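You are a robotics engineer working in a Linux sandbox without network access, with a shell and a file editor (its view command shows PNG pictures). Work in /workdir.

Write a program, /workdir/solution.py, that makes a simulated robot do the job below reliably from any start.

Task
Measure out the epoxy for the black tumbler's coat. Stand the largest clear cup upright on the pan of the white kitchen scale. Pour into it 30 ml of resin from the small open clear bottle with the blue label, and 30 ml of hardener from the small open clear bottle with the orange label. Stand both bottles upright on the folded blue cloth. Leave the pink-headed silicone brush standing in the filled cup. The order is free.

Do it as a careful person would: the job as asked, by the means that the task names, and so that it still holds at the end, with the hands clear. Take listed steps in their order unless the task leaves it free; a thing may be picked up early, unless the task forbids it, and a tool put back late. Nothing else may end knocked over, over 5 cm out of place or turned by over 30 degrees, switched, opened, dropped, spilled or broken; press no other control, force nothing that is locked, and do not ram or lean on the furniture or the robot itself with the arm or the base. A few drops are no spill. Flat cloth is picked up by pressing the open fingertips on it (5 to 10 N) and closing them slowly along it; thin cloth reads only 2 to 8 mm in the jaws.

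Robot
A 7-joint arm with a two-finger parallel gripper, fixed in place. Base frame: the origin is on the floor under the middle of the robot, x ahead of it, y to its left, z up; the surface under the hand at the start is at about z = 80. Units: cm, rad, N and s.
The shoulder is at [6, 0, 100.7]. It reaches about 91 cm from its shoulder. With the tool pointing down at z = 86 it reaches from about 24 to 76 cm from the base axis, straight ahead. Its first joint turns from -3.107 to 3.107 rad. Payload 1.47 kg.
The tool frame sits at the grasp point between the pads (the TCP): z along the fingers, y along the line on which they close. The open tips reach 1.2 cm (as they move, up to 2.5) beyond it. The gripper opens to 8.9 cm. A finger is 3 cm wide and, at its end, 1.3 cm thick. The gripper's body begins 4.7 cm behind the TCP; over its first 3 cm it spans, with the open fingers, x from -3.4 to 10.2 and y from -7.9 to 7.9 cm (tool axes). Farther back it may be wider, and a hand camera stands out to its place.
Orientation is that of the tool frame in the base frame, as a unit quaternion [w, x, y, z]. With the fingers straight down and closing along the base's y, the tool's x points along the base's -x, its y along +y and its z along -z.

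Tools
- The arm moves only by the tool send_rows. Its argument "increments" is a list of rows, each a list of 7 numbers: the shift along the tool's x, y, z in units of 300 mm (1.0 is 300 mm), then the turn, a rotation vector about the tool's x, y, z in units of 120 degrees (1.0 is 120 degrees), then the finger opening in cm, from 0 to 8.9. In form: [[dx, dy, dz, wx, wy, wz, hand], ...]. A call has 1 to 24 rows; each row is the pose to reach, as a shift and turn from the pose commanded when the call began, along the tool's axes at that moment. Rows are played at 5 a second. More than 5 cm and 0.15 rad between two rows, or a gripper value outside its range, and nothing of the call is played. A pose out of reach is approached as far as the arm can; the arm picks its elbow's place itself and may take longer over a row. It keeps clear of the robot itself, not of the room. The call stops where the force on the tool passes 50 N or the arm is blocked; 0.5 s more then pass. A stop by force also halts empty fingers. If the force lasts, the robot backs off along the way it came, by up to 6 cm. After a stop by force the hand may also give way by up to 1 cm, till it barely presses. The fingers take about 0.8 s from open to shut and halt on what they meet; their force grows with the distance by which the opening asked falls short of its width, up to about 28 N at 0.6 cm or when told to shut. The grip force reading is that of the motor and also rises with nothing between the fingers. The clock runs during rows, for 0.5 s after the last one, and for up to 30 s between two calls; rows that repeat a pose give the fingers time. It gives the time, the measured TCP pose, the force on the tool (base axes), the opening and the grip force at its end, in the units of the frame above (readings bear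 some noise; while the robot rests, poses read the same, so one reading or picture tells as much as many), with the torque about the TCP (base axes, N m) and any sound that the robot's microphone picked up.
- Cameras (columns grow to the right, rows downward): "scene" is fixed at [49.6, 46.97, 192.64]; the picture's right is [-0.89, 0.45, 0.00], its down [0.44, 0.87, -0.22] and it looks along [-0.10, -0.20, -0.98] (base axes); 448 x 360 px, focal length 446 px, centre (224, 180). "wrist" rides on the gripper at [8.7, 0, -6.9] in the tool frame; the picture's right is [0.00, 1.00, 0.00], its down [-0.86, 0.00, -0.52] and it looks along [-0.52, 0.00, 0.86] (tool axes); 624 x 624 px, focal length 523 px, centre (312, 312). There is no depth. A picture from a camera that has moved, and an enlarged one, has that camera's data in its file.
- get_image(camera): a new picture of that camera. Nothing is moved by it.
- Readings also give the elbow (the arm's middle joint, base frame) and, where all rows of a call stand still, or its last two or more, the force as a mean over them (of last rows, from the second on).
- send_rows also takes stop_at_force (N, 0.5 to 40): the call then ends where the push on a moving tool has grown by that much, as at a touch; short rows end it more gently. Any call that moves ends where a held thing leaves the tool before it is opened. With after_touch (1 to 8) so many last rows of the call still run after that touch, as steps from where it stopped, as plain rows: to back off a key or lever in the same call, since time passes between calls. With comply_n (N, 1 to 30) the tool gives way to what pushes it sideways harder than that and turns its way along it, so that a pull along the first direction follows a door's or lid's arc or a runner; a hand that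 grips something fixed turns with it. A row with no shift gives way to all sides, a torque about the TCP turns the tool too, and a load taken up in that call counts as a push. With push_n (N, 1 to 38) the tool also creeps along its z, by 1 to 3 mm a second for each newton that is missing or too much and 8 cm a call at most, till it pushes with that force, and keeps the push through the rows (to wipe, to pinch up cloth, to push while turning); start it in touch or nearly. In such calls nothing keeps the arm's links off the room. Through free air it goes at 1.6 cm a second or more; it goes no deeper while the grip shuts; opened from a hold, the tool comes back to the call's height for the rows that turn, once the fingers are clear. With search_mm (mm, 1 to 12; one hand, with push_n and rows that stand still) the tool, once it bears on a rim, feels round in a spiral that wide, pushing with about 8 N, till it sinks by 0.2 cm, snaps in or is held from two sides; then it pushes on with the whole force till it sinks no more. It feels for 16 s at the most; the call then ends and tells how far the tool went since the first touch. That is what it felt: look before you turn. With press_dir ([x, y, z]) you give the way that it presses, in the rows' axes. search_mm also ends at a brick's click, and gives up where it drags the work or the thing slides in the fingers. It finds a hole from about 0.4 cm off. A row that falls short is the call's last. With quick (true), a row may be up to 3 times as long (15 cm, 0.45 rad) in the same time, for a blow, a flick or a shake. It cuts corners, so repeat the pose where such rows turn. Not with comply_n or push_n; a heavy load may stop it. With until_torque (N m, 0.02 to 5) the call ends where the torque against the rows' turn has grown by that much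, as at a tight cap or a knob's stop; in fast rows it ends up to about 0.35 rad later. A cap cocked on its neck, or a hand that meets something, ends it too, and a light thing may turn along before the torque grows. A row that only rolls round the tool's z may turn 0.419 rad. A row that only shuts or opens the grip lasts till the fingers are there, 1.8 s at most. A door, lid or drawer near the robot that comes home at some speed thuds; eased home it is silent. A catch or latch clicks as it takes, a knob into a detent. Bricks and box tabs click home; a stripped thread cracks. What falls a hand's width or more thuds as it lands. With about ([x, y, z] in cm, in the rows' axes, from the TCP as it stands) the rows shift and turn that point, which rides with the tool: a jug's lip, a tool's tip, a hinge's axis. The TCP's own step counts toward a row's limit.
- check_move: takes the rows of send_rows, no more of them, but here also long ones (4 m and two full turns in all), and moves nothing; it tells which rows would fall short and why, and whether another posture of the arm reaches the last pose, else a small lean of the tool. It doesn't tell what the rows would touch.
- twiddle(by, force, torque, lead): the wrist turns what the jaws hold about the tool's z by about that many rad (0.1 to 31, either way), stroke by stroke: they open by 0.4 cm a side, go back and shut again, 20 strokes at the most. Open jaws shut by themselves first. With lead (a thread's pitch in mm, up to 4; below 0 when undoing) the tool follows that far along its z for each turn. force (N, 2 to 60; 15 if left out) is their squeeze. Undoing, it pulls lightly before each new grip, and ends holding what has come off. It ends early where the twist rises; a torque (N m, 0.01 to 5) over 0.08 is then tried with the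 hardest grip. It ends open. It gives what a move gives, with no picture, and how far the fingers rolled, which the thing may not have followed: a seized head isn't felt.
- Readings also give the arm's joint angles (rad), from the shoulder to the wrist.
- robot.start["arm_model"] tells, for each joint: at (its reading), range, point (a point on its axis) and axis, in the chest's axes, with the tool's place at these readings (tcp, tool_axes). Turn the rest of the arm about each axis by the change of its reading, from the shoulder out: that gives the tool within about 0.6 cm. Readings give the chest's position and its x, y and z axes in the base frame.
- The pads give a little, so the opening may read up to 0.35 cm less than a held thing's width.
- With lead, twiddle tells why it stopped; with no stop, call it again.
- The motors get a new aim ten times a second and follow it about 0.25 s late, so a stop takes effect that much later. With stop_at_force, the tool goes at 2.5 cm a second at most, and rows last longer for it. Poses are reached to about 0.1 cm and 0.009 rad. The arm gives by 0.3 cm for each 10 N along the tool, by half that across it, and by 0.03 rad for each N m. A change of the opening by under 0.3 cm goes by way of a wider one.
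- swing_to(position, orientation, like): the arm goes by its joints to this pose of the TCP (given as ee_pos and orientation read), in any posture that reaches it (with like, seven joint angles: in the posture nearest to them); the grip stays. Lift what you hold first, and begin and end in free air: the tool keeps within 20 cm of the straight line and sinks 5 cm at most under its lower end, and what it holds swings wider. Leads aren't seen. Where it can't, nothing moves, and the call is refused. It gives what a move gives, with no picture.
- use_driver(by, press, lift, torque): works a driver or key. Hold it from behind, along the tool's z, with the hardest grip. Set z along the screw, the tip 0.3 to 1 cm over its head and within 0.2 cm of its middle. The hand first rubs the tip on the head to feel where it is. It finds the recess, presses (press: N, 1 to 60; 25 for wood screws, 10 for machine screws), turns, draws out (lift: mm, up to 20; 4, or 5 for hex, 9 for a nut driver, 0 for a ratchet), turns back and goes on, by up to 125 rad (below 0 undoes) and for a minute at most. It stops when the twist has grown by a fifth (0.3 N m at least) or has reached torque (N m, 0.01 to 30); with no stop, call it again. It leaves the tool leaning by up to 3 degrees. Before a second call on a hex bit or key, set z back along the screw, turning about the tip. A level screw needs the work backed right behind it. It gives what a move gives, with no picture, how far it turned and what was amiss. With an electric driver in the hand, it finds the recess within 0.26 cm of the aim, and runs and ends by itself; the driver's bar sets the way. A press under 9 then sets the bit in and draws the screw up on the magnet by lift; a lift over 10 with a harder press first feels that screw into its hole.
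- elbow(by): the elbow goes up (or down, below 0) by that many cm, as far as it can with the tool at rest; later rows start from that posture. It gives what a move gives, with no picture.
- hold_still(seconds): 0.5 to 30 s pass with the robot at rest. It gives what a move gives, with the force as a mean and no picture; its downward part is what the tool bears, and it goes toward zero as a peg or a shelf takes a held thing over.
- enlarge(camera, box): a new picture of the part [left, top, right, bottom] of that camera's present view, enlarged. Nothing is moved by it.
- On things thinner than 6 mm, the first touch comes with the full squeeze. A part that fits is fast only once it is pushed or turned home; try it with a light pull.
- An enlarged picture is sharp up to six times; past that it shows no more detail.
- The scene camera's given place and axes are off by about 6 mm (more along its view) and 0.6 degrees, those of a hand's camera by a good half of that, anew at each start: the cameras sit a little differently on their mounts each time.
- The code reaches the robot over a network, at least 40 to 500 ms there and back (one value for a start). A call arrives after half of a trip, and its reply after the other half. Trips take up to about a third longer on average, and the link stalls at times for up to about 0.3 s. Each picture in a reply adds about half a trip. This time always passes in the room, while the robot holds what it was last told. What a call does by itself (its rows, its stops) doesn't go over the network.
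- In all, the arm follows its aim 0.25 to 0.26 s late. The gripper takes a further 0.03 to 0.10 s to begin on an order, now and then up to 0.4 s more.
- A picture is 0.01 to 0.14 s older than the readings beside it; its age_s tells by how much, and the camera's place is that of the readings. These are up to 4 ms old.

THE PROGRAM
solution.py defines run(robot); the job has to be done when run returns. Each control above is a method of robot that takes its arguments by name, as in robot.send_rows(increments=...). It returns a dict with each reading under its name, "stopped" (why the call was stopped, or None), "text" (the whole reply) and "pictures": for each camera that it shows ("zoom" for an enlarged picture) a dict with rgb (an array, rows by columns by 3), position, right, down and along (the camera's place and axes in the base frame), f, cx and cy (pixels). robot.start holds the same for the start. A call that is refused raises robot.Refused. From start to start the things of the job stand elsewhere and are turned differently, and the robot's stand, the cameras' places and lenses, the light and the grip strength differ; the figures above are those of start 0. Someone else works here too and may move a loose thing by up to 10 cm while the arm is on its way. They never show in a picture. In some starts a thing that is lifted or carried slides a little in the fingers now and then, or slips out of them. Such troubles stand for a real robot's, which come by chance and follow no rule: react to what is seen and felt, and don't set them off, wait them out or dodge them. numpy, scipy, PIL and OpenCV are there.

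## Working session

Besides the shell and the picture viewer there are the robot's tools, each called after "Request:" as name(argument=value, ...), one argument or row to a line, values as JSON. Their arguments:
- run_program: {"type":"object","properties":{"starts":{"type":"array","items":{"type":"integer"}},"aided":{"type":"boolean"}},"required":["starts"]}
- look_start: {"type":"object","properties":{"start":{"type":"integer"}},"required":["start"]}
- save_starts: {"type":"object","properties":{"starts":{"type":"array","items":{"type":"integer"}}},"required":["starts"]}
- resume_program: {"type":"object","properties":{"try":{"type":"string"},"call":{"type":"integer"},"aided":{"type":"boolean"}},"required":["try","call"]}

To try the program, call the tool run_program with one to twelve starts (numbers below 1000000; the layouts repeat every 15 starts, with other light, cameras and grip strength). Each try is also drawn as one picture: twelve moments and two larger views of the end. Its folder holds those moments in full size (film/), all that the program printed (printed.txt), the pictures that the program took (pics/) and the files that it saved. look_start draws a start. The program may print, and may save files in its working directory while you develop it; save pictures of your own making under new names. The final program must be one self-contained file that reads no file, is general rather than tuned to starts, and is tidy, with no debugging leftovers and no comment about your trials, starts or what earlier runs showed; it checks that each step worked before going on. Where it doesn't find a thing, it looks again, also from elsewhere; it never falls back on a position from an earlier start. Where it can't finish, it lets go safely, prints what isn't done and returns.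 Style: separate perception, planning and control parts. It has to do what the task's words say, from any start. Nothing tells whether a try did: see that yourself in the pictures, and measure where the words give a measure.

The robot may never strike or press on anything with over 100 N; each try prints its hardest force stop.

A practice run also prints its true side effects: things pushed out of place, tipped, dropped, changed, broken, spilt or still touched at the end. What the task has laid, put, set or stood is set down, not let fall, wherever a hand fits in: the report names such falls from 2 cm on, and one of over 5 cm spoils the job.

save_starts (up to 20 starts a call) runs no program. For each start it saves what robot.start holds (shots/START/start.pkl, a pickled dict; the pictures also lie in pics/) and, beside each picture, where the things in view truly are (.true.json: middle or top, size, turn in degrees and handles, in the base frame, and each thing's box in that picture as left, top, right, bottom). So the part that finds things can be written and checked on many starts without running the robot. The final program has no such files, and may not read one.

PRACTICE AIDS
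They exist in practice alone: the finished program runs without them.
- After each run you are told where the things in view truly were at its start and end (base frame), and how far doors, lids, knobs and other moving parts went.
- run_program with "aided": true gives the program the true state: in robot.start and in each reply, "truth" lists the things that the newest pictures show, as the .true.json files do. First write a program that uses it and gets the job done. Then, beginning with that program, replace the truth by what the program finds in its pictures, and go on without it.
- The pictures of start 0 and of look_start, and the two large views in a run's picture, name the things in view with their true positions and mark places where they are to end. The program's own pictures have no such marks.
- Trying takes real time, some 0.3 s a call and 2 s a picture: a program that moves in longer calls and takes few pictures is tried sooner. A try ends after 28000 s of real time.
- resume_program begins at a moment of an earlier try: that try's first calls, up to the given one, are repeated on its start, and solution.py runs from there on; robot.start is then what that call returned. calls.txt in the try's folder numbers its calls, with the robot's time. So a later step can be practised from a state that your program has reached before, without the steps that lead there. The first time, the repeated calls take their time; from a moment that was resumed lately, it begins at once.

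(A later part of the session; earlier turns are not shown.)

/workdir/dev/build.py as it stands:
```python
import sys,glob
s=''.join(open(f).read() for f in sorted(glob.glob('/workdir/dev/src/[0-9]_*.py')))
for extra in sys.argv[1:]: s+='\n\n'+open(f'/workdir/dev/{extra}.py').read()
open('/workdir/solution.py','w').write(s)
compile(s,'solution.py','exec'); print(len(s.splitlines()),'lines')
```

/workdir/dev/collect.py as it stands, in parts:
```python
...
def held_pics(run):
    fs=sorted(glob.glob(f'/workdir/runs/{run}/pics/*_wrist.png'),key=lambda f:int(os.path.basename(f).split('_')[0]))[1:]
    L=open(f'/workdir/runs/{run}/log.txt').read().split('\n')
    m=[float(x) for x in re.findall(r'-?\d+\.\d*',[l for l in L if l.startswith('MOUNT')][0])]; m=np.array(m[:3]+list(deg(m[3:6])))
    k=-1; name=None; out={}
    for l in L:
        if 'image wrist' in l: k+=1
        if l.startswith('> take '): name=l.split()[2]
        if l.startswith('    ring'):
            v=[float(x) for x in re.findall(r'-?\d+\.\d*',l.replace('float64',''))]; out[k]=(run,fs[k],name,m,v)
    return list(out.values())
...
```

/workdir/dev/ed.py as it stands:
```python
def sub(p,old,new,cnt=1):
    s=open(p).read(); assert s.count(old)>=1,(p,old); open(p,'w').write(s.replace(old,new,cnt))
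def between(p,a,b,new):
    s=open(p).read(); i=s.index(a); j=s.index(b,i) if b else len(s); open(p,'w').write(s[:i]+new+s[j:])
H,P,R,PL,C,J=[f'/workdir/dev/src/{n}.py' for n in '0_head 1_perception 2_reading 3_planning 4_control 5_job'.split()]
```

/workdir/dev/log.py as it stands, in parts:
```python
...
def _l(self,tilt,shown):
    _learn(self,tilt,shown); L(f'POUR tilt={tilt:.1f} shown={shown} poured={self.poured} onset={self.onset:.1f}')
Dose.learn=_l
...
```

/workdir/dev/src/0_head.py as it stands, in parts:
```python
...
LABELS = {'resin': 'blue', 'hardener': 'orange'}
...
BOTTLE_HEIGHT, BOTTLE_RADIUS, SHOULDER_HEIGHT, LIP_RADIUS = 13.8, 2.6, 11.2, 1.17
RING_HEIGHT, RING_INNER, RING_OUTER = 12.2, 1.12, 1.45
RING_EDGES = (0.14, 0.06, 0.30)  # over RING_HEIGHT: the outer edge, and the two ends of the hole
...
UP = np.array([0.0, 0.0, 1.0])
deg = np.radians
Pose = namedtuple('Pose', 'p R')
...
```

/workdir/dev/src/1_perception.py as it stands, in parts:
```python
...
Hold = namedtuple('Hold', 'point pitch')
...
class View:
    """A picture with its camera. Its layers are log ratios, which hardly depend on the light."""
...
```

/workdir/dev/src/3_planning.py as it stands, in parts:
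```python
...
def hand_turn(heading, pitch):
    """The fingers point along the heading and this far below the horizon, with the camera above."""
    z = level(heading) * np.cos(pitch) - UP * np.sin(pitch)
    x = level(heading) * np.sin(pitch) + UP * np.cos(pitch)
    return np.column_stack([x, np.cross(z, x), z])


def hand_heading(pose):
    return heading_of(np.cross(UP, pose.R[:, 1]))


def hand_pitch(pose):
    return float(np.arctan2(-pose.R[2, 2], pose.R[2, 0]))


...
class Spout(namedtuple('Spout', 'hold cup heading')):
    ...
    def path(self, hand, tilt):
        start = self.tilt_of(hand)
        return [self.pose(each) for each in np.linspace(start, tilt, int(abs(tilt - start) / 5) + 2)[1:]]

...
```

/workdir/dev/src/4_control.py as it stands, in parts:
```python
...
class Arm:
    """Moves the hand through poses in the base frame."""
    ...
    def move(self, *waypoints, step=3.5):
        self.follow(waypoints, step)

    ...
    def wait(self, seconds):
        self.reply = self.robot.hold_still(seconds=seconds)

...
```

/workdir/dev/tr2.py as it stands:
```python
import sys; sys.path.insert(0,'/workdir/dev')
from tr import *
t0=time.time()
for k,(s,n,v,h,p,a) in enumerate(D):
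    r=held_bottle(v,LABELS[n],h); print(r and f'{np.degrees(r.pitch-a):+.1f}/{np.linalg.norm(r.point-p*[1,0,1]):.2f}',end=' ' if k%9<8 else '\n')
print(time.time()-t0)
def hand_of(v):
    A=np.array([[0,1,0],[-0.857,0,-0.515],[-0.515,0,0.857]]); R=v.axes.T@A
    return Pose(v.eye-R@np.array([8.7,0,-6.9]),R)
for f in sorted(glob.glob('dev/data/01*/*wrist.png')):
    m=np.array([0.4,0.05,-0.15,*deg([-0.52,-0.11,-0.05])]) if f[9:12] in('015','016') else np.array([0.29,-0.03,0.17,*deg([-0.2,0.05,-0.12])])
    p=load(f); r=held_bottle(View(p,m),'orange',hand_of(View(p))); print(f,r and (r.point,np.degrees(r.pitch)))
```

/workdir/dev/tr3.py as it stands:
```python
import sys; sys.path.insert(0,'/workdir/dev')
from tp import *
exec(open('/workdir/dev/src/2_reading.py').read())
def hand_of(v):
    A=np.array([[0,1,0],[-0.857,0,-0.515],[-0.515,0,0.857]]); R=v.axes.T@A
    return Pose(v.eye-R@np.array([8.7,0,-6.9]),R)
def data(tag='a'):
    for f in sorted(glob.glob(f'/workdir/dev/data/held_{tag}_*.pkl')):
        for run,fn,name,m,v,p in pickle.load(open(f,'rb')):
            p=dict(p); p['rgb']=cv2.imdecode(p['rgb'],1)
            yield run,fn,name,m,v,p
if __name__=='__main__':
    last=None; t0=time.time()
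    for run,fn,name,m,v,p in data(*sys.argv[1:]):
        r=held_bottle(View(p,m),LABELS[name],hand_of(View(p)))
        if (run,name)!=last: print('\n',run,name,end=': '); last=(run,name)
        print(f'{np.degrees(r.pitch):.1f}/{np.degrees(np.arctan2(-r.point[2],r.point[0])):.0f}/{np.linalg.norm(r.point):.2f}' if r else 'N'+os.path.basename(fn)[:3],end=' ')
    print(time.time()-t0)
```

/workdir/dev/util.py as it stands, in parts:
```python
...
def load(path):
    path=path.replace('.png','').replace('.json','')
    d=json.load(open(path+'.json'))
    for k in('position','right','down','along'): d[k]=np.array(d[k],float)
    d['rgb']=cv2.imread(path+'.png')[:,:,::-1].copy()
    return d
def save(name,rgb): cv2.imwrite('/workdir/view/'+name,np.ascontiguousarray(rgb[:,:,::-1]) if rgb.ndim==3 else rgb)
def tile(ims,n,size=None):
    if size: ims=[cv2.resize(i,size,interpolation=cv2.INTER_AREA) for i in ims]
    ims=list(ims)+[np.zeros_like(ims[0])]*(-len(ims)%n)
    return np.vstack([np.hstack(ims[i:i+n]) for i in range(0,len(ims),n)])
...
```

```bash
cd /workdir; cat > dev/tr4.py <<'E'
import sys; sys.path.insert(0,'/workdir/dev')
from tr3 import *
ims=[]
for run,fn,name,m,v,p in data():
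    if not v or v[-1]>40 or (run.endswith('52') and np.hypot(v[0],v[2])<4.45):
        V=View(p,m); mask=(cv2.GaussianBlur(V.colours[LABELS[name]],(0,0),1)>0.45).astype(np.uint8)
        im=p['rgb'].copy(); cv2.drawContours(im,cv2.findContours(mask,cv2.RETR_LIST,cv2.CHAIN_APPROX_NONE)[0],-1,(0,255,0),1)
        im=np.ascontiguousarray(im[30:480,87:537]); cv2.putText(im,f'{run[-2:]} {os.path.basename(fn)[:3]} {v[-1] if v else None}',(5,25),0,0.8,(255,255,0),2); ims.append(im)
print(len(ims)); save('a.png',tile(ims[::2][:15],5,(340,340)))
E
python3 dev/tr4.py
```

```text
32
```

View /workdir/view/a.png

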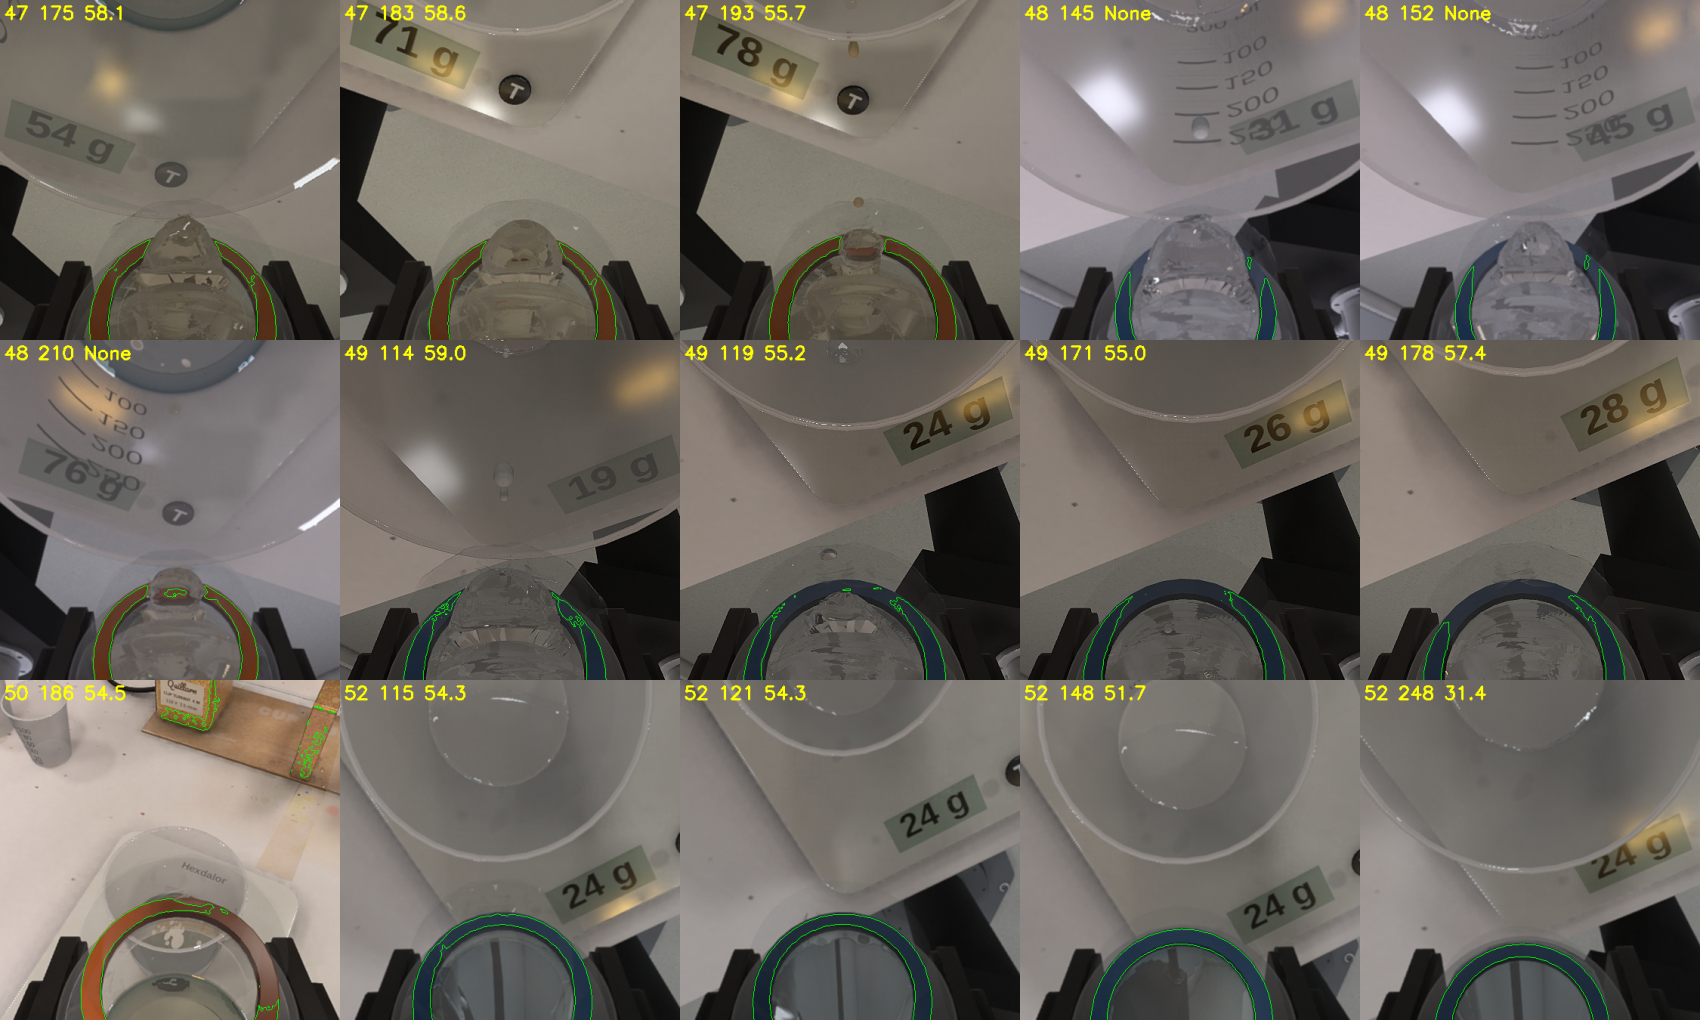

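```bash
cd /workdir; python3 - <<'E'
import sys; sys.path.insert(0,'dev')
from ed import *
between(R,'def fit_ring','def held_head','''def slant_of(ring):
    """The pitch of a held bottle whose axis runs through the TCP and this middle of its neck ring."""
    return np.arctan2(-ring[2], ring[0])


def fit_ring(eye, rays):
    """Centre and pitch of the neck ring whose outline the rays graze, and the share of them that do."""
    def misses(x, pitch):
        axis = np.array([np.cos(pitch), 0, -np.sin(pitch)])
        offsets = [eye - edge for edge in x[:3] + np.outer(RING_EDGES, axis)]
        outer, bottom, top = (np.linalg.norm(offset - rays * (offset @ axis / (rays @ axis))[:, None], axis=1)
                              for offset in offsets)
        return np.maximum(outer - RING_OUTER, LIP_RADIUS - np.maximum(bottom, top))
    middle = rays.mean(0)
    guess = eye + middle * RING_OUTER / np.percentile(np.linalg.norm(rays - middle, axis=1), 75)
    rough = least_squares(lambda x: misses(x, slant_of(x)), guess, loss='soft_l1', f_scale=0.03).x
    fit = least_squares(lambda x: misses(x, x[3]) - x[4], [*rough, slant_of(rough), 0], loss='cauchy', f_scale=0.02)
    return fit.x[:3], fit.x[3], np.mean(np.abs(fit.fun) < 0.025)


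def held_bottle(view, colour, hand):
    """How a bottle sits in the hand, or None. Its neck ring is a cone, so the ring's hole shifts as it tilts."""
    mask = (cv2.GaussianBlur(view.colours[colour], (0, 0), 1) > 0.45).astype(np.uint8)
    _, labels, stats, _ = cv2.connectedComponentsWithStats(mask)
    for k in np.nonzero(stats[1:, cv2.CC_STAT_AREA] > 3500)[0] + 1:
        outlines = cv2.findContours((labels == k).astype(np.uint8), cv2.RETR_LIST, cv2.CHAIN_APPROX_NONE)[0]
        pixels = np.vstack(outlines)[::4, 0]
        pixels = pixels[np.all((pixels > 1) & (pixels < np.array(labels.shape[::-1]) - 2), 1)]
        if len(pixels) > 120:
            rays = np.column_stack([(pixels - view.centre) / view.focal, np.ones(len(pixels))]) @ view.axes
            centre, pitch, share = fit_ring((view.eye - hand.p) @ hand.R, rays @ hand.R)
            if share > 0.7 and 0 < centre[0] < 7 and abs(centre[1]) < 0.9 and abs(pitch - slant_of(centre)) < deg(11):
                return Hold(centre * [1, 0, 1], pitch)
    return None


''')
E
python3 dev/tr3.py; python3 dev/tr2.py
```

```text
 019_start40 resin: 29.3/30/4.87 27.9/30/4.87 28.4/30/4.89 29.0/30/4.87 28.8/30/4.86 29.0/30/4.86 27.1/30/4.87 27.9/30/4.87 27.7/30/4.87 27.8/30/4.89 
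 019_start40 hardener: 29.2/29/4.71 29.6/29/4.72 29.9/29/4.71 29.7/29/4.70 30.1/29/4.70 29.8/29/4.70 29.5/29/4.70 29.5/29/4.71 29.6/29/4.73 
 019_start47 resin: 29.3/28/4.65 28.7/28/4.68 29.4/28/4.70 29.0/28/4.68 29.2/28/4.67 29.0/28/4.68 28.5/28/4.68 28.6/28/4.68 28.8/30/4.69 
 019_start47 hardener: 29.1/31/4.61 30.2/31/4.60 30.2/31/4.61 29.8/32/4.59 29.7/32/4.59 30.0/32/4.59 30.0/32/4.61 30.4/32/4.60 28.8/32/4.66 
 019_start48 resin: 29.2/28/4.66 29.2/29/4.58 29.2/29/4.59 29.2/29/4.61 29.4/29/4.59 29.5/29/4.59 29.5/29/4.59 28.4/29/4.59 28.9/29/4.59 29.1/29/4.61 
 019_start48 hardener: 29.1/30/4.68 29.8/30/4.67 30.1/30/4.66 28.5/30/4.66 28.6/30/4.66 28.7/30/4.66 28.5/30/4.67 28.8/30/4.67 29.5/30/4.69 
 019_start49 resin: 30.0/31/4.73 28.2/31/4.77 28.8/31/4.80 25.9/31/4.77 29.5/31/4.78 29.6/31/4.79 28.7/31/4.73 29.3/31/4.78 29.3/31/4.78 29.8/31/4.77 29.4/31/4.78 29.4/31/4.78 29.6/31/4.78 29.2/31/4.78 28.9/31/4.79 28.9/31/4.79 28.3/31/4.80 28.0/31/4.80 28.1/31/4.79 28.5/31/4.78 28.2/31/4.75 30.0/31/4.71 28.0/31/4.79 N221 28.3/29/4.81 28.9/29/4.83 29.5/29/4.82 29.4/29/4.82 29.8/29/4.82 29.5/29/4.82 29.4/29/4.82 28.9/29/4.83 
 019_start50 resin: 29.3/29/4.78 28.6/29/4.80 28.8/29/4.83 28.4/29/4.80 28.7/29/4.79 28.5/29/4.80 28.6/29/4.80 27.5/29/4.81 28.2/29/4.81 27.6/27/4.82 
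 019_start50 hardener: 28.7/29/4.71 30.0/30/4.67 30.0/30/4.68 29.2/30/4.67 29.3/30/4.67 29.3/30/4.68 29.3/30/4.68 29.8/30/4.70 
 019_start52 resin: 29.2/28/4.62 28.7/28/4.63 29.3/28/4.64 29.6/28/4.63 30.5/28/4.62 29.4/28/4.66 29.4/28/4.67 29.7/28/4.65 29.6/28/4.64 29.2/28/4.64 30.5/32/4.57 30.6/32/4.57 30.5/32/4.58 30.5/32/4.58 30.5/32/4.58 30.7/32/4.57 31.2/32/4.57 30.9/32/4.57 29.0/29/4.65 28.8/29/4.67 29.1/28/4.68 28.9/28/4.74 29.2/34/4.30 31.4/34/4.30 28.8/29/4.57 28.3/29/4.59 32.5/33/4.49 28.9/29/4.59 28.5/29/4.61 29.4/29/4.61 28.5/29/4.59 28.9/32/4.41 
 019_start53 resin: 30.2/29/4.74 28.8/29/4.79 29.3/29/4.80 29.7/29/4.78 29.9/29/4.77 28.8/29/4.77 29.0/29/4.78 28.9/29/4.79 28.8/29/4.79 
 019_start53 hardener: 29.9/28/4.74 29.9/28/4.76 29.9/28/4.77 29.8/28/4.75 29.5/28/4.75 29.2/28/4.75 29.4/28/4.76 29.7/28/4.81 
 019_start54 resin: 29.6/31/4.72 28.4/31/4.75 29.6/31/4.76 28.9/31/4.75 28.6/31/4.74 28.8/31/4.74 28.7/31/4.75 28.5/31/4.76 28.1/31/4.77 
 019_start54 hardener: 29.4/29/4.79 29.5/29/4.80 29.8/29/4.78 29.5/29/4.78 29.5/29/4.78 29.2/29/4.79 29.4/29/4.80 29.2/29/4.79 29.2/29/4.82 35.706892251968384
-0.6/0.00 +0.1/0.03 +0.3/0.06 -0.4/0.03 -0.6/0.03 +1.5/0.06 -0.8/0.10 -0.1/0.04 -1.1/0.01
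-0.5/0.02 +0.5/0.06 +1.4/0.06 -0.7/0.02 -1.5/0.03 +0.3/0.03 +2.1/0.12 -0.4/0.04 -1.0/0.01
-0.9/0.04 +0.0/0.05 +0.5/0.07 -1.0/0.03 -0.9/0.02 -1.5/0.05 +0.1/0.08 -0.5/0.04 -1.3/0.04
-0.8/0.05 -0.1/0.09 +0.5/0.06 -0.7/0.05 -0.7/0.04 +8.9/0.14 -0.1/0.04 -0.9/0.05 -1.2/0.03
-0.4/0.08 +0.4/0.10 +0.6/0.11 -0.4/0.10 -0.8/0.09 -1.3/0.07 +0.1/0.11 -0.1/0.10 -0.8/0.09
-0.2/0.07 -0.2/0.11 +0.7/0.12 -0.1/0.10 +1.1/0.08 +3.2/0.09 +0.1/0.08 -0.3/0.08 -0.4/0.07
-0.8/0.03 -0.4/0.01 +0.1/0.05 -0.5/0.04 -0.7/0.07 -3.0/0.10 +0.3/0.13 -0.3/0.02 -1.4/0.06
-0.8/0.01 -0.5/0.06 +0.5/0.06 -0.7/0.02 -0.5/0.05 +1.6/0.09 -0.8/0.09 -0.9/0.02 -1.3/0.03
2.703904867172241
dev/data/014/201_wrist.png (array([ 4.16, -0.  , -1.98]), np.float64(31.299699906435407))
dev/data/015/172_wrist.png (array([ 4.15,  0.  , -2.36]), np.float64(29.027162283915693))
dev/data/015/173_wrist.png (array([ 4.15,  0.  , -2.36]), np.float64(28.91030468816803))
dev/data/016/165_wrist.png (array([ 4.12,  0.  , -2.35]), np.float64(29.16287599075986))
dev/data/017/192_wrist.png (array([ 4.16, -0.  , -1.98]), np.float64(32.43809793679462))
```

```bash
cd /workdir; for r in runs/0{13,19}_*; do echo "$r: "; grep -h -E "^POUR|> take (resin|hardener)" $r/log.txt | sed -e 's/POUR tilt=//' -e 's/ shown=[0-9]* poured=/:/' -e 's/ onset=/ o/' -e 's/> take /\n   /' | tr '\n' '|' | sed -e 's/||/\n/g' | cut -c1-260; echo; done; for r in 019_start47 019_start50; do grep -B7 -A12 -m1 -E "^POUR tilt=9[23]\.[0-9] shown=(3|4)" runs/$r/log.txt | cut -c1-150| sed -e 's/ q=\[.*//'; done
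```

```text
runs/013_start30: 
|   resin|89.1:5 o85.8|94.5:20 o84.4|92.5:26 o85.2|91.4:30 o85.0
   hardener|89.1:8 o83.8|93.0:23 o82.4|89.4:26 o83.5|89.6:29 o83.6|88.9:30 o83.8|

runs/013_start31: 
|   resin|89.1:5 o85.8|94.5:20 o84.4|92.5:26 o85.2|91.4:29 o85.5|91.0:30 o85.8
   hardener|89.1:9 o83.2|92.5:22 o82.7|90.0:25 o84.1|90.5:28 o84.5|90.3:30 o84.7|

runs/013_start36: 
|   resin|89.1:5 o85.8|94.5:19 o84.9|93.3:27 o85.1|91.7:30 o85.5
   hardener|89.1:0 o89.1|93.8:25 o77.2|83.6:25 o79.8|86.2:25 o82.4|88.8:27 o83.3|89.6:29 o83.9|89.2:30 o84.1|

runs/013_start40: 
|   resin|89.1:5 o85.8|94.5:20 o84.4|92.5:26 o85.2|91.4:29 o85.5|91.0:30 o85.8
   hardener
   hardener
   hardener|

runs/019_start40: 
|   resin|89.0:5 o85.0|93.0:17 o85.0|93.6:27 o84.8|91.3:30 o84.6|90.4:30 o85.1|90.9:32 o84.5
   hardener|89.0:8 o83.5|92.0:19 o83.8|91.9:26 o84.0|90.6:29 o84.0|90.1:31 o83.8|

runs/019_start47: 
|   resin|89.0:5 o85.0|93.0:18 o84.7|93.1:25 o85.2|92.3:25 o86.1|93.2:34 o84.3
   hardener|89.0:6 o84.5|61.3:11 o56.5|65.4:23 o56.5|63.8:27 o56.9|63.2:30 o56.6|

runs/019_start48: 
|   resin
   resin|89.0:4 o85.6|93.5:17 o85.3|93.8:27 o85.0|91.6:29 o85.3|91.7:31 o85.3
   hardener|89.0:8 o83.5|92.0:20 o83.5|91.4:26 o83.8|90.5:29 o83.8|90.0:31 o83.6|

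runs/019_start49: 
|   resin|89.0:5 o85.0|60.8:10 o56.1|61.6:10 o57.1|63.6:12 o59.1|64.9:12 o60.1|66.9:12 o62.1|68.9:12 o64.1|70.9:12 o66.1|72.9:12 o68.1|74.9:12 o70.1|76.9:12 o72.1|78.9:12 o74.1|80.9:12 o76.1|82.9:12 o78.1|84.9:12 o80.1|58.9:12 o54.1|60.9:12 o56.1|62.9:14 o58.1
   resin|68.8:18 o63.1|70.8:18 o65.1|72.8:18 o67.1|74.8:18 o69.1|76.8:18 o71.1|78.8:18 o73.1|80.8:18 o75.1|81.8:18 o76.1|83.8:18 o78.1|85.8:18 o80.1|87.8:18 o82.1|89.8:19 o84.1|91.9:21 o85.0|92.9:25 o85.9|93.0:28 o86.3|93.2:31 o86.3
   hardener|89.0:8 o83.5|62.1:13 o57.0|62.9:13 o58.0|64.9:13 o60.0|66.9:13 o62.0|68.9:13 o64.0|70.9:13 o66.0|72.9:13 o68.0|74.9:13 o70.0|76.9:13 o72.0|78.9:13 o74.0|80.9:13 o76.0|82.9:13 o78.0|84.9:13 o80.0|86.9:14 o82.0|89.0:17 o84.0|92.4:24 o84.6|63.3:27 o57
   hardener|64.2:27 o58.7|65.1:27 o59.6|66.0:27 o60.5|66.9:27 o61.4|67.8:27 o62.3|68.7:27 o63.2|69.6:27 o64.1|70.5:27 o65.0|71.4:27 o65.9|72.3:27 o66.8|73.2:27 o67.7|74.1:27 o68.6|75.0:27 o69.5|75.9:27 o70.4|76.8:27 o71.3|77.7:27 o72.2|78.6:27 o73.1|79.5:27 o7
   hardener|82.2:27 o76.7|83.1:27 o77.6|84.0:27 o78.5|84.9:27 o79.4|85.8:27 o80.3|86.7:27 o81.2|87.6:27 o82.1|88.5:28 o83.0|89.7:30 o83.4|

runs/019_start50: 
|   resin|89.0:5 o85.0|93.0:17 o85.0|93.6:25 o85.4|92.4:30 o85.0|90.8:30 o85.5|91.3:32 o84.9
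   hardener|89.0:0 o86.0|91.0:16 o82.1|90.6:17 o84.1|92.5:30 o82.8|

runs/019_start52: 
|   resin|89.0:5 o85.0|60.8:10 o56.2|61.6:10 o57.2|38.7:10 o34.2|40.7:10 o36.2|42.7:10 o38.2|44.7:10 o40.2|45.7:10 o41.2|45.5:10 o41.0|47.5:10 o43.0|49.5:10 o45.0|51.5:10 o47.0|53.5:10 o49.0|55.5:10 o51.0|35.1:10 o30.6
   resin
   resin
   resin
   resin
   resin
   hardener|87.7:5 o83.8|59.3:8 o55.6|64.0:20 o55.6|63.5:27 o55.6|61.9:30 o55.3|

runs/019_start53: 
|   resin|89.0:4 o85.6|93.5:19 o84.7|92.9:25 o85.4|92.4:30 o84.9|90.7:31 o84.9
   hardener|89.0:7 o84.0|92.3:20 o83.7|91.6:26 o84.0|90.7:30 o83.6|

runs/019_start54: 
|   resin|89.0:4 o85.6|93.5:18 o85.0|93.4:26 o85.2|92.0:30 o84.9|61.4:31 o55.6
   hardener|89.0:9 o83.0|91.6:20 o83.3|91.2:26 o83.7|90.3:29 o83.7|89.8:32 o83.0|

    TRUE fast resin bottle [39.5 30.7 93.6] -> [38.6 30.7 94.2] 71.0 84
  #95 send_ n=1 t=141.1 p=[39.15, 30.77, 94.41] o=5.07 F=[0.1, -0.5, -2.4]
    TRUE fast resin bottle [38.6 30.7 94.2] -> [39.4 30.9 93.5] 71.0 84
  #96 send_ n=24 t=146.5 p=[40.05, 30.96, 93.74] o=5.07 F=[-0.7, 0.0, -1.1]
> read_tilted 19
  #97 image wrist
< read_tilted 32
POUR tilt=93.0 shown=32 poured=18 onset=84.7
    ring (array([ 4.07,  0.  , -2.27]), np.float64(29.0))
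  #98 send_ n=24 t=152.4 p=[40.18, 31.03, 93.96] o=5.07 F=[-0.4, 0.9, -0.7]
> read_tilted 32
  #99 image wrist
< read_tilted 39
POUR tilt=93.1 shown=39 poured=25 onset=85.2
    ring (array([ 4.11,  0.  , -2.26]), np.float64(28.8))
  #100 send_ n=24 t=158.4 p=[40.1, 30.9, 93.93] o=5.07 F=[0.4, 0.2, -0.7]
> read_tilted 39
  #101 image wrist
< read_tilted 39
POUR tilt=92.3 shown=39 poured=25 onset=86.1
    TRUE fast resin bottle [36.1 27.5 93.4] -> [35.  27.4 94.2] -85.0 84
  #93 send_ n=1 t=136.7 p=[35.48, 27.5, 94.31] o=5.07 F=[-0.4, -0.2, -1.4]
    TRUE fast resin bottle [35.  27.4 94.2] -> [36.2 27.6 93.8] -85.0 84
  #94 send_ n=24 t=142.1 p=[36.72, 27.66, 93.95] o=5.07 F=[-0.2, 0.6, -1.9]
> read_tilted 19
  #95 image wrist
< read_tilted 31
POUR tilt=93.0 shown=31 poured=17 onset=85.0
    ring (array([ 4.2,  0. , -2.3]), np.float64(28.7))
  #96 send_ n=24 t=148.0 p=[36.56, 27.46, 93.84] o=5.07 F=[0.2, -0.3, -0.1]
> read_tilted 31
  #97 image wrist
< read_tilted 39
POUR tilt=93.6 shown=39 poured=25 onset=85.4
    ring (array([ 4.18,  0.  , -2.33]), np.float64(28.5))
  #98 send_ n=24 t=154.0 p=[36.56, 27.61, 93.79] o=5.07 F=[0.4, -1.1, -1.6]
> read_tilted 39
  #99 image wrist
< read_tilted 44
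POUR tilt=92.4 shown=44 poured=30 onset=85.0
```

```bash
cd /workdir; cat > dev/pourpics.py <<'E'
import sys; sys.path.insert(0,'/workdir/dev')
from util import *
def pour_pics(run):
    L=open(f'/workdir/runs/{run}/log.txt').read().split('\n')
    fs=sorted(glob.glob(f'/workdir/runs/{run}/pics/*_wrist.png'),key=lambda f:int(os.path.basename(f).split('_')[0]))[1:]
    k=-1; out=[]
    for l in L:
        if 'image wrist' in l: k+=1
        if l.startswith('POUR'): out.append((fs[k],l))
    return out
if __name__=='__main__':
    ims=[]
    for a in sys.argv[1:]:
        run,i,j=a.split(':')
        for f,l in pour_pics(run)[int(i):int(j)]:
            p=load(f); im=p['rgb']; cv2.putText(im,run[-2:]+' '+l[5:28]+f" age{p.get('age_s')}",(5,615),0,0.8,(255,255,0),2); ims.append(im)
    save('a.png',tile(ims,4,(440,440)))
E
python3 dev/pourpics.py 019_start47:1:5 019_start50:6:10 019_start53:5:9
```

```text
(no output)
```

View /workdir/view/a.png

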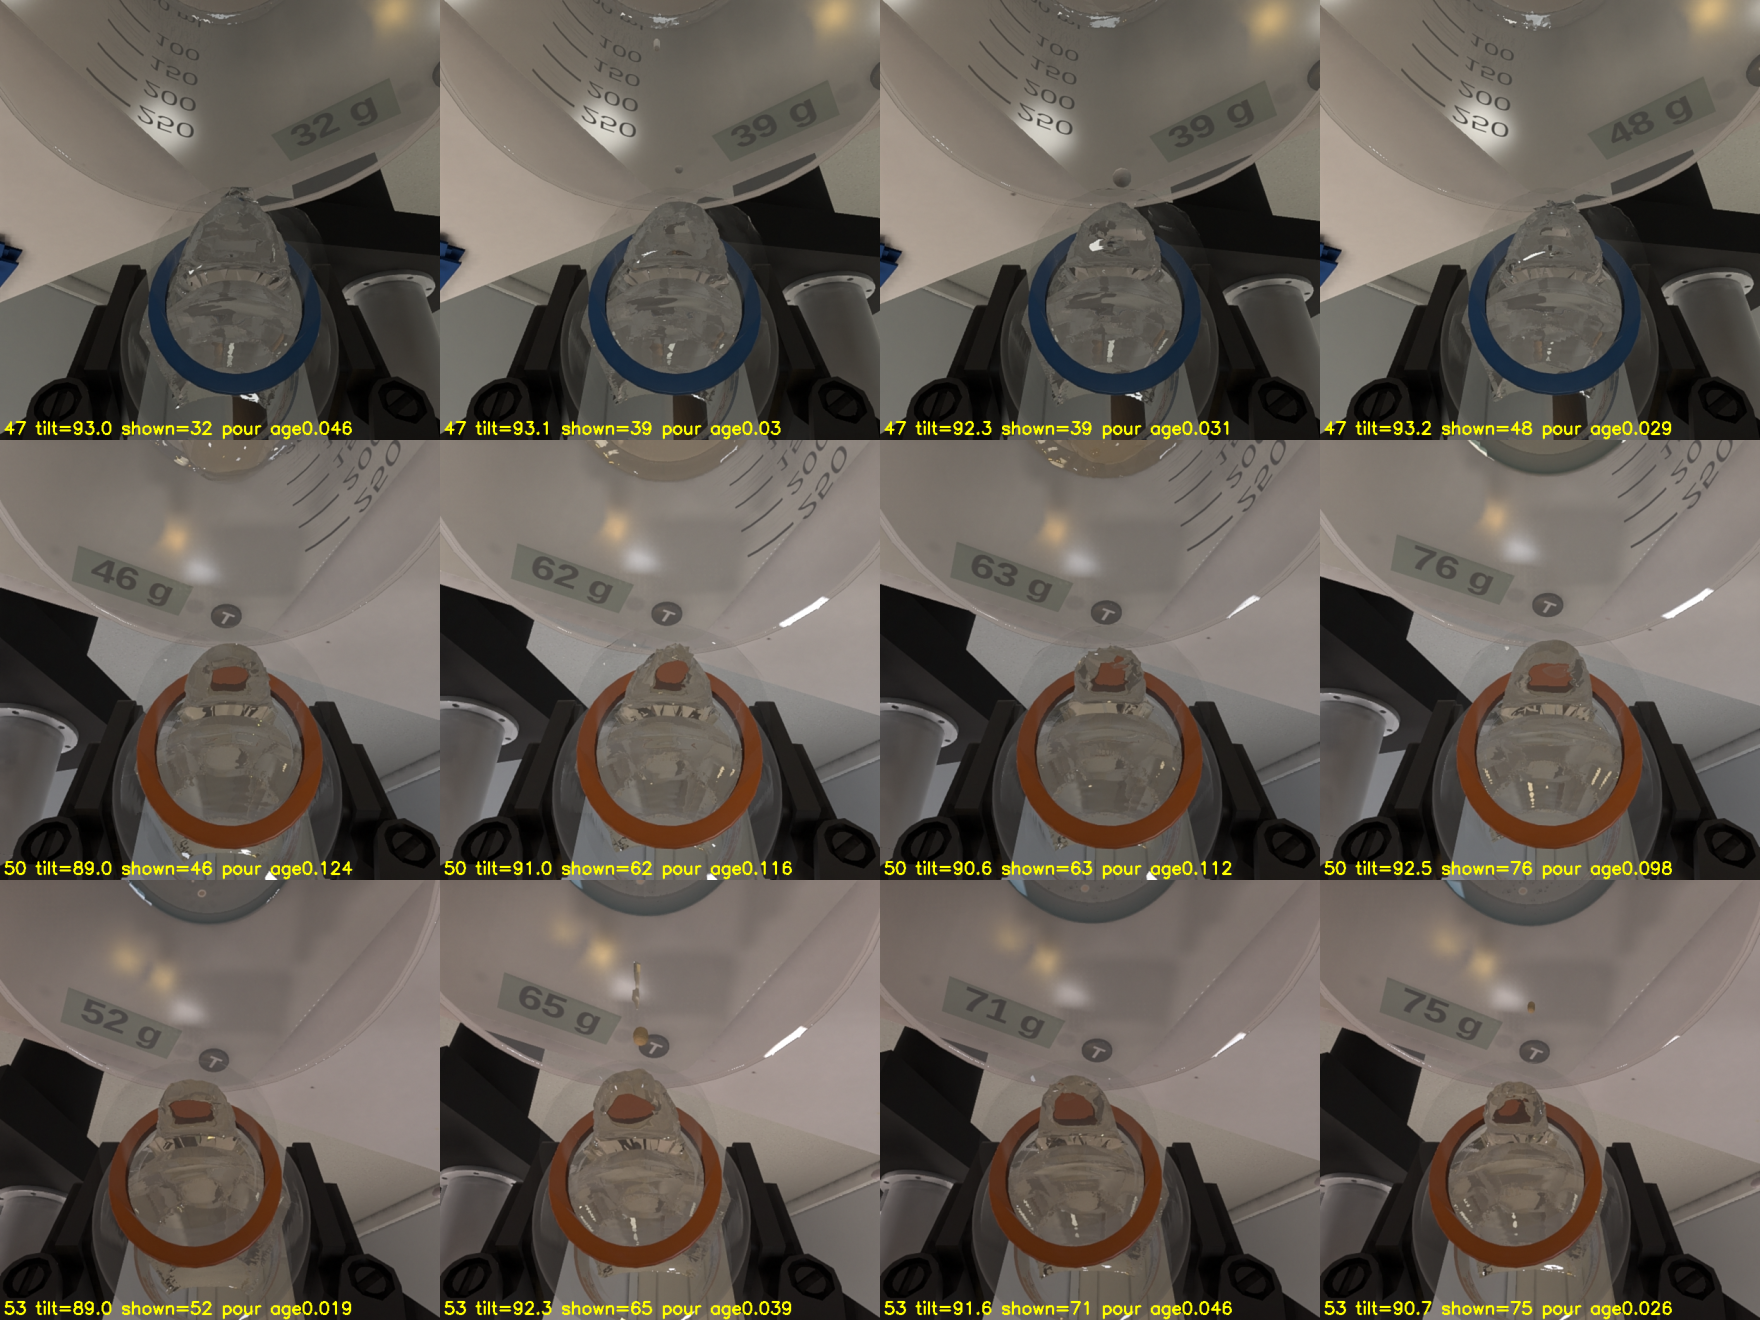

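```bash
cd /workdir; for r in 014_start40 015_start36 016_start36 017_start40; do echo "== $r"; ls runs/$r; head -c 1800 runs/$r/printed.txt; tail -c 1500 runs/$r/solution.py | head -40; done 2>&1 | cut -c1-200 | head -170
```

```text
== 014_start40
calls.txt
film
film.png
pics
printed.txt
solution.py
Traceback (most recent call last):
  File "solution.py", line 1315, in run
    pic('a'); p=arm.pose
    ~~~^^^^^
  File "solution.py", line 1312, in pic
    print(tag,r['time_s'],held_ring(v,'orange',arm.pose),np.degrees(hand_pitch(arm.pose)))
              ~^^^^^^^^^^
KeyError: 'time_s'
return False

    def work(self):
        """Do the job and look it over; gives what is not done. Without the first two steps, no other makes sense."""
        steps = list(self.steps())
        for number, (_, is_done, do) in enumerate(steps):
            if not self.achieve(is_done, do) and number < 2:
                return [aim for aim, _, _ in steps[number:]]
        return [aim for aim, is_done, _ in steps if not self.achieve(is_done, tries=0)]


def run(robot):
    job = Job(robot)
    undone = job.work()
    print('Poured: ' + ', '.join(f'{dose.poured} g of {name}' for name, dose in job.doses.items()))
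    print('Not done: ' + '; '.join(undone) if undone else 'Done.')


import json
def run(robot):
    arm=Arm(robot); arm.order=0
    def pic(tag):
        r=robot.get_image(camera='wrist'); v=View(r['pictures']['wrist'])
        t=[x for x in r.get('truth',[]) if 'hardener' in x['name'] or 'cup' in x['name']]
        print(tag,r['time_s'],held_ring(v,'orange',arm.pose),np.degrees(hand_pitch(arm.pose)))
        json.dump([r['ee_pos'],r['orientation'],r.get('truth')],open(f'truth_{tag}.json','w'))
    if robot.start['time_s']>270:
        pic('a'); p=arm.pose
        for d in (20,45):
            arm.move(Pose(p.p,hand_turn(hand_heading(p),deg(30+d)))); pic(f'b{d}')
    else:
        pic('a'); arm.wait(2); pic('b'); robot.get_image(camera='scene')
        p=arm.pose
        arm.move(Pose(p.p+UP*0.6,hand_turn(hand_heading(p),hand_pitch(p)-deg(10)))); arm.wait(1); pic('c')
== 015_start36
calls.txt
film
film.png
pics
printed.txt
solution.py
Traceback (most recent call last):
  File "solution.py", line 1319, in run
    pic('a'); arm.wait(2); pic('b'); robot.get_image(camera='scene')
    ~~~^^^^^
  File "solution.py", line 1312, in pic
    print(tag,r['time_s'],held_ring(v,'orange',arm.pose),np.degrees(hand_pitch(arm.pose)))
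              ~^^^^^^^^^^
KeyError: 'time_s'
return False

    def work(self):
        """Do the job and look it over; gives what is not done. Without the first two steps, no other makes sense."""
        steps = list(self.steps())
        for number, (_, is_done, do) in enumerate(steps):
            if not self.achieve(is_done, do) and number < 2:
                return [aim for aim, _, _ in steps[number:]]
        return [aim for aim, is_done, _ in steps if not self.achieve(is_done, tries=0)]


def run(robot):
    job = Job(robot)
    undone = job.work()
    print('Poured: ' + ', '.join(f'{dose.poured} g of {name}' for name, dose in job.doses.items()))
    print('Not done: ' + '; '.join(undone) if undone else 'Done.')


import json
def run(robot):
    arm=Arm(robot); arm.order=0
    def pic(tag):
        r=robot.get_image(camera='wrist'); v=View(r['pictures']['wrist'])
        t=[x for x in r.get('truth',[]) if 'hardener' in x['name'] or 'cup' in x['name']]
        print(tag,r['time_s'],held_ring(v,'orange',arm.pose),np.degrees(hand_pitch(arm.pose)))
        json.dump([r['ee_pos'],r['orientation'],r.get('truth')],open(f'truth_{tag}.json','w'))
    if robot.start['time_s']>270:
        pic('a'); p=arm.pose
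        for d in (20,45):
            arm.move(Pose(p.p,hand_turn(hand_heading(p),deg(30+d)))); pic(f'b{d}')
    else:
        pic('a'); arm.wait(2); pic('b'); robot.get_image(camera='scene')
        p=arm.pose
        arm.move(Pose(p.p+UP*0.6,hand_turn(hand_heading(p),hand_pitch(p)-deg(10)))); arm.wait(1); pic('c')
== 016_start36
calls.txt
film
film.png
pics
printed.txt
solution.py
a (array([ 4.24876651, -0.30325525, -2.25530977]), np.float64(0.5199338210423852)) 110.06866405772766
Traceback (most recent call last):
  File "solution.py", line 1319, in run
    pic('a'); arm.wait(2); pic('b'); robot.get_image(camera='scene')
    ~~~^^^^^
  File "solution.py", line 1313, in pic
    json.dump([r['ee_pos'],r['orientation'],r.get('truth')],open(f'truth_{tag}.json','w'))
               ~^^^^^^^^^^
KeyError: 'ee_pos'
)
        return False

    def work(self):
        """Do the job and look it over; gives what is not done. Without the first two steps, no other makes sense."""
        steps = list(self.steps())
        for number, (_, is_done, do) in enumerate(steps):
            if not self.achieve(is_done, do) and number < 2:
                return [aim for aim, _, _ in steps[number:]]
        return [aim for aim, is_done, _ in steps if not self.achieve(is_done, tries=0)]


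def run(robot):
    job = Job(robot)
    undone = job.work()
    print('Poured: ' + ', '.join(f'{dose.poured} g of {name}' for name, dose in job.doses.items()))
    print('Not done: ' + '; '.join(undone) if undone else 'Done.')


import json
def run(robot):
    arm=Arm(robot); arm.order=0
    def pic(tag):
        r=robot.get_image(camera='wrist'); v=View(r['pictures']['wrist'])
        t=[x for x in r.get('truth',[]) if 'hardener' in x['name'] or 'cup' in x['name']]
        print(tag,held_ring(v,'orange',arm.pose),np.degrees(hand_pitch(arm.pose)))
        json.dump([r['ee_pos'],r['orientation'],r.get('truth')],open(f'truth_{tag}.json','w'))
    if robot.start['ee_pos'][2]>98:
        pic('a'); p=arm.pose
        for d in (20,45):
            arm.move(Pose(p.p,hand_turn(hand_heading(p),deg(30+d)))); pic(f'b{d}')
    else:
        pic('a'); arm.wait(2); pic('b'); robot.get_image(camera='scene')
        p=arm.pose
        arm.move(Pose(p.p+UP*0.6,hand_turn(hand_heading(p),hand_pitch(p)-deg(10)))); arm.wait(1); pic('c')
== 017_start40
calls.txt
film
film.png
pics
printed.txt
solution.py
a (array([ 4.31622899, -0.33572872, -2.22774216]), np.float64(0.5646029488563657)) 29.92093487575259
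Traceback (most recent call last):
```

```bash
cd /workdir; grep -B9 -A8 -m1 -E "^POUR tilt=89.0 shown=46" runs/019_start50/log.txt | cut -c1-150| sed -e 's/ q=\[.*//'; awk '$2>232 && $2<290' runs/019_start50/calls.txt | tr '\n' '|'; grep MOUNT runs/019_start50/log.txt; grep "saw scale" runs/019_start50/log.txt | tail -1; python3 - <<'E'
import sys; sys.path.insert(0,'dev')
from pourpics import *
P=pour_pics('019_start50'); ims=[load(f)['rgb'][0:130,180:440] for f,l in P[:10]]+[load(f)['rgb'][0:130,180:440] for f,l in pour_pics('019_start47')[:5]]
save('a.png',tile(ims,5,(360,180)))
E
```

```text
  #145 send_ n=14 t=228.8 p=[40.77, 21.16, 94.24] o=5.08 F=[-0.2, -0.1, -1.6]
  #146 image wrist
    ring (array([ 4.1 ,  0.  , -2.38]), np.float64(29.9))
  #147 send_ n=3 t=230.3 p=[40.72, 21.53, 94.08] o=5.08 F=[-0.2, -0.2, -1.0]
    TRUE fast hardener bottle [40.5 20.9 94. ] -> [40.9 21.7 93.7] 31.0 80
  #148 send_ n=24 t=235.7 p=[41.11, 22.33, 93.8] o=5.08 F=[-0.5, -0.9, -1.7]
> read_tilted 46
  #149 image wrist
< read_tilted 46
POUR tilt=89.0 shown=46 poured=0 onset=86.0
    ring (array([ 4.04,  0.  , -2.36]), np.float64(29.1))
  #150 send_ n=24 t=241.5 p=[41.15, 22.49, 93.67] o=5.08 F=[-0.6, -0.3, -1.4]
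> read_tilted 46
  #151 image wrist
< read_tilted 62
POUR tilt=91.0 shown=62 poured=16 onset=82.1
    ring (array([ 4.05,  0.  , -2.37]), np.float64(29.2))
  #152 send_ n=24 t=247.4 p=[41.09, 22.35, 93.75] o=5.08 F=[0.8, 0.2, -0.9]
141 235.7 s send_rows|142 235.8 s get_image|143 241.5 s send_rows|144 241.6 s get_image|145 247.4 s send_rows|146 247.5 s get_image|147 253.3 s send_rows|148 253.4 s get_image|149 258.0 s send_rows|150 258.1 s get_image|151 259.3 s send_rows|152 259.4 s check_move|153 262.2 s send_rows|154 262.3 s get_image|155 264.3 s send_rows|156 265.1 s send_rows|157 268.1 s send_rows|158 269.5 s send_rows|159 271.1 s send_rows|160 272.2 s send_rows|161 274.2 s swing_to|162 275.3 s elbow|163 276.5 s send_rows|164 276.6 s get_image|165 279.8 s swing_to|166 279.9 s get_image|167 283.9 s swing_to|168 285.4 s elbow|169 285.5 s get_image|MOUNT 5 (array([-0.08,  0.23,  0.38]), array([ 0.23, -0.26, -0.19]))
    saw scale [43.18 29.   81.8 ] s=0.90 err=0.21 | cup [43.38 28.92 81.8 ] s=0.81 err=0.12  1.9s
```

View /workdir/view/a.png

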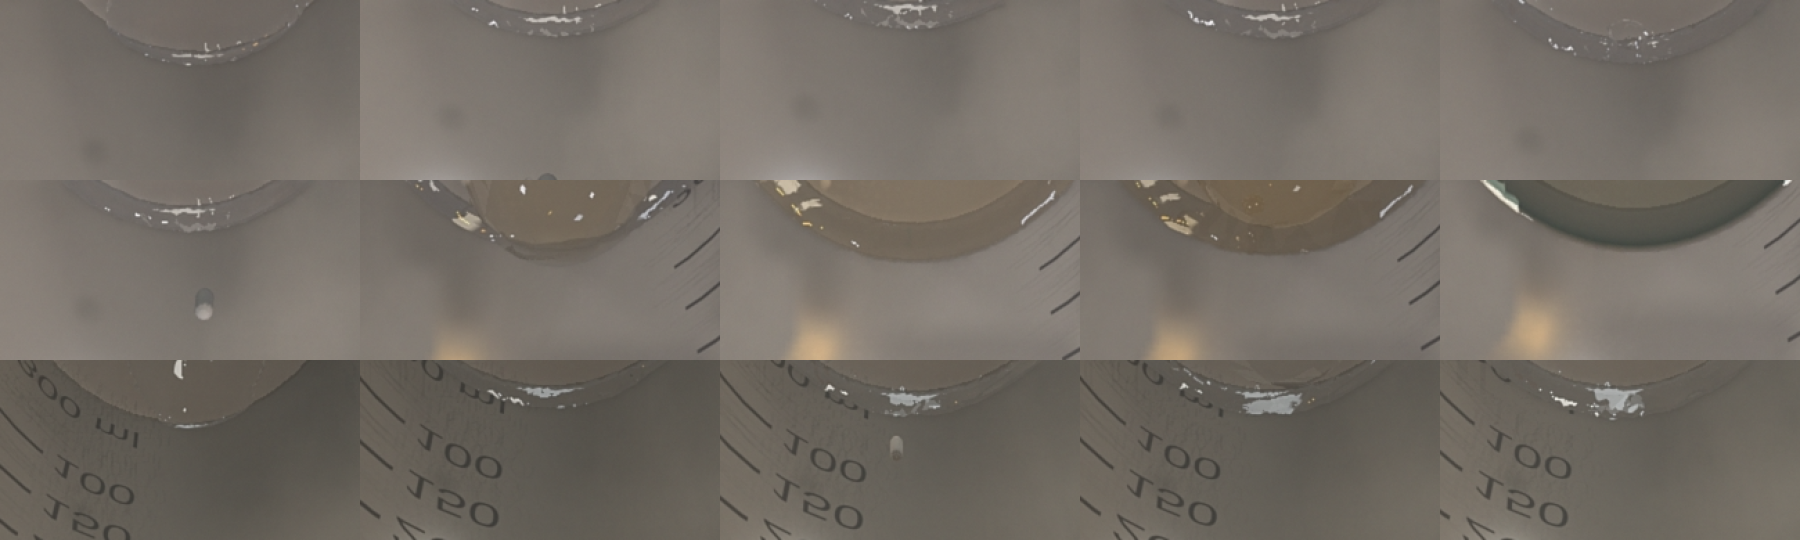

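```bash
cd /workdir; cat > dev/exp1.py <<'E'
def run(robot):
    arm=Arm(robot); arm.order=0
    if 'ee_pos' not in robot.start: arm.wait(0.5)
    def pic(tag):
        robot.get_image(camera='wrist'); print(tag,arm.reply['time_s'],np.degrees(hand_pitch(arm.pose)))
    pic('a')
    for s in (0.5,0.5,1,2,4):
        arm.wait(s); pic('w')
    p=arm.pose
    for d in (3,8,15):
        arm.move(Pose(p.p+UP*0.08*d,hand_turn(hand_heading(p),hand_pitch(p)-deg(d)))); pic(f'back{d}')
    arm.wait(2); pic('w')
E
python3 dev/build.py exp1
```

```text
1339 lines
```

Request:
resume_program(
  try="019_start50",
  call=141,
  aided=true,
)

```text
start 50: the program ran to its end; ended at 240 s after 19 calls; force stops 0; side effects: hardener bottle tipped; hardener bottle is still touched; picture: runs/020_start50/film.png
truly, at the start (base frame, cm): large mixing cup middle [73.8, -5.3, 84.5], turned 6.0 degrees; kitchen scale pan top [43.0, 28.9, 81.8], turned -45.0 degrees; fast resin bottle middle [27.3, 39.3, 86.9], turned -116.0 degrees; folded cleaning cloth middle [14.0, 50.8, 81.0], turned 45.0 degrees; fast hardener bottle middle [55.2, 8.4, 86.9], turned 54.0 degrees; silicone brush middle [60.6, -4.4, 80.5], turned -45.0 degrees; big cup top [73.8, -5.3, 80.4], turned 6.0 degrees; kitchen scale tare button middle [39.5, 17.6, 81.9], slid to -0.0 (shut 0.0, open 0.2); kitchen scale middle [41.7, 27.6, 80.9], turned -45.0 degrees
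truly, at the end (base frame, cm): large mixing cup middle [43.4, 28.8, 86.3], turned 45.0 degrees; kitchen scale pan top [43.0, 28.9, 81.8], turned -45.0 degrees; fast resin bottle middle [11.7, 53.4, 88.9], turned -101.0 degrees; folded cleaning cloth middle [14.0, 50.8, 81.0], turned 45.0 degrees; fast hardener bottle middle [41.0, 21.7, 94.8], turned 52.0 degrees; silicone brush middle [60.6, -4.4, 80.5], turned -45.0 degrees; big cup top [43.4, 28.8, 82.2], turned 45.0 degrees; kitchen scale middle [41.7, 27.6, 80.9], turned -45.0 degrees; mixing cup middle [38.5, 55.5, 83.3], turned -48.0 degrees; drive socket middle [59.9, 53.3, 89.6], turned to 0.0 degrees (shut 0.0, open 360.0); cup turner middle [64.7, 48.3, 86.9], turned -45.0 degrees; turner switch middle [56.2, 56.8, 94.1], turned to -12.0 degrees (shut -12.0, open 12.0); turner arm middle [71.0, 42.1, 89.6], turned 135.0 degrees; black tumbler middle [78.9, 34.3, 89.5], turned 135.0 degrees; mixing cup middle [33.2, 62.2, 83.3], turned -63.0 degrees
truly, parts that move: kitchen scale tare button slides from 0 (shut) to 2 (open) mm: -0 at the start, -0 to -0 on the way, -0 at the end; turner switch turns from -12 (shut) to 12 (open) degrees: -12 at the start, -12 to -12 on the way, -12 at the end; drive socket turns from 0 (shut) to 360 (open) degrees: 0 at the start, 0 to 0 on the way, 0 at the end
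a 222.1 110.15664542517912
w 223.3 110.15664542517912
w 224.6 110.15664542517912
w 226.3 110.15664542517912
w 229.0 110.15664542517912
w 233.7 110.15664542517912
back3 234.6 107.10053889221231
back8 235.5 102.3901950542386
back15 236.7 94.80992767844877
w 239.4 94.80992767844877
```

```bash
cd /workdir; python3 - <<'E'
import sys; sys.path.insert(0,'dev')
from util import *
fs=sorted(glob.glob('runs/020_start50/pics/*_wrist.png'),key=lambda f:int(os.path.basename(f).split('_')[0])); print(fs)
save('a.png',tile([load(f)['rgb'][:420] for f in fs[-10:]],4,(450,303)))
E
```

```text
['runs/020_start50/pics/171_wrist.png', 'runs/020_start50/pics/173_wrist.png', 'runs/020_start50/pics/175_wrist.png', 'runs/020_start50/pics/177_wrist.png', 'runs/020_start50/pics/180_wrist.png', 'runs/020_start50/pics/182_wrist.png', 'runs/020_start50/pics/184_wrist.png', 'runs/020_start50/pics/186_wrist.png', 'runs/020_start50/pics/188_wrist.png', 'runs/020_start50/pics/190_wrist.png']
```

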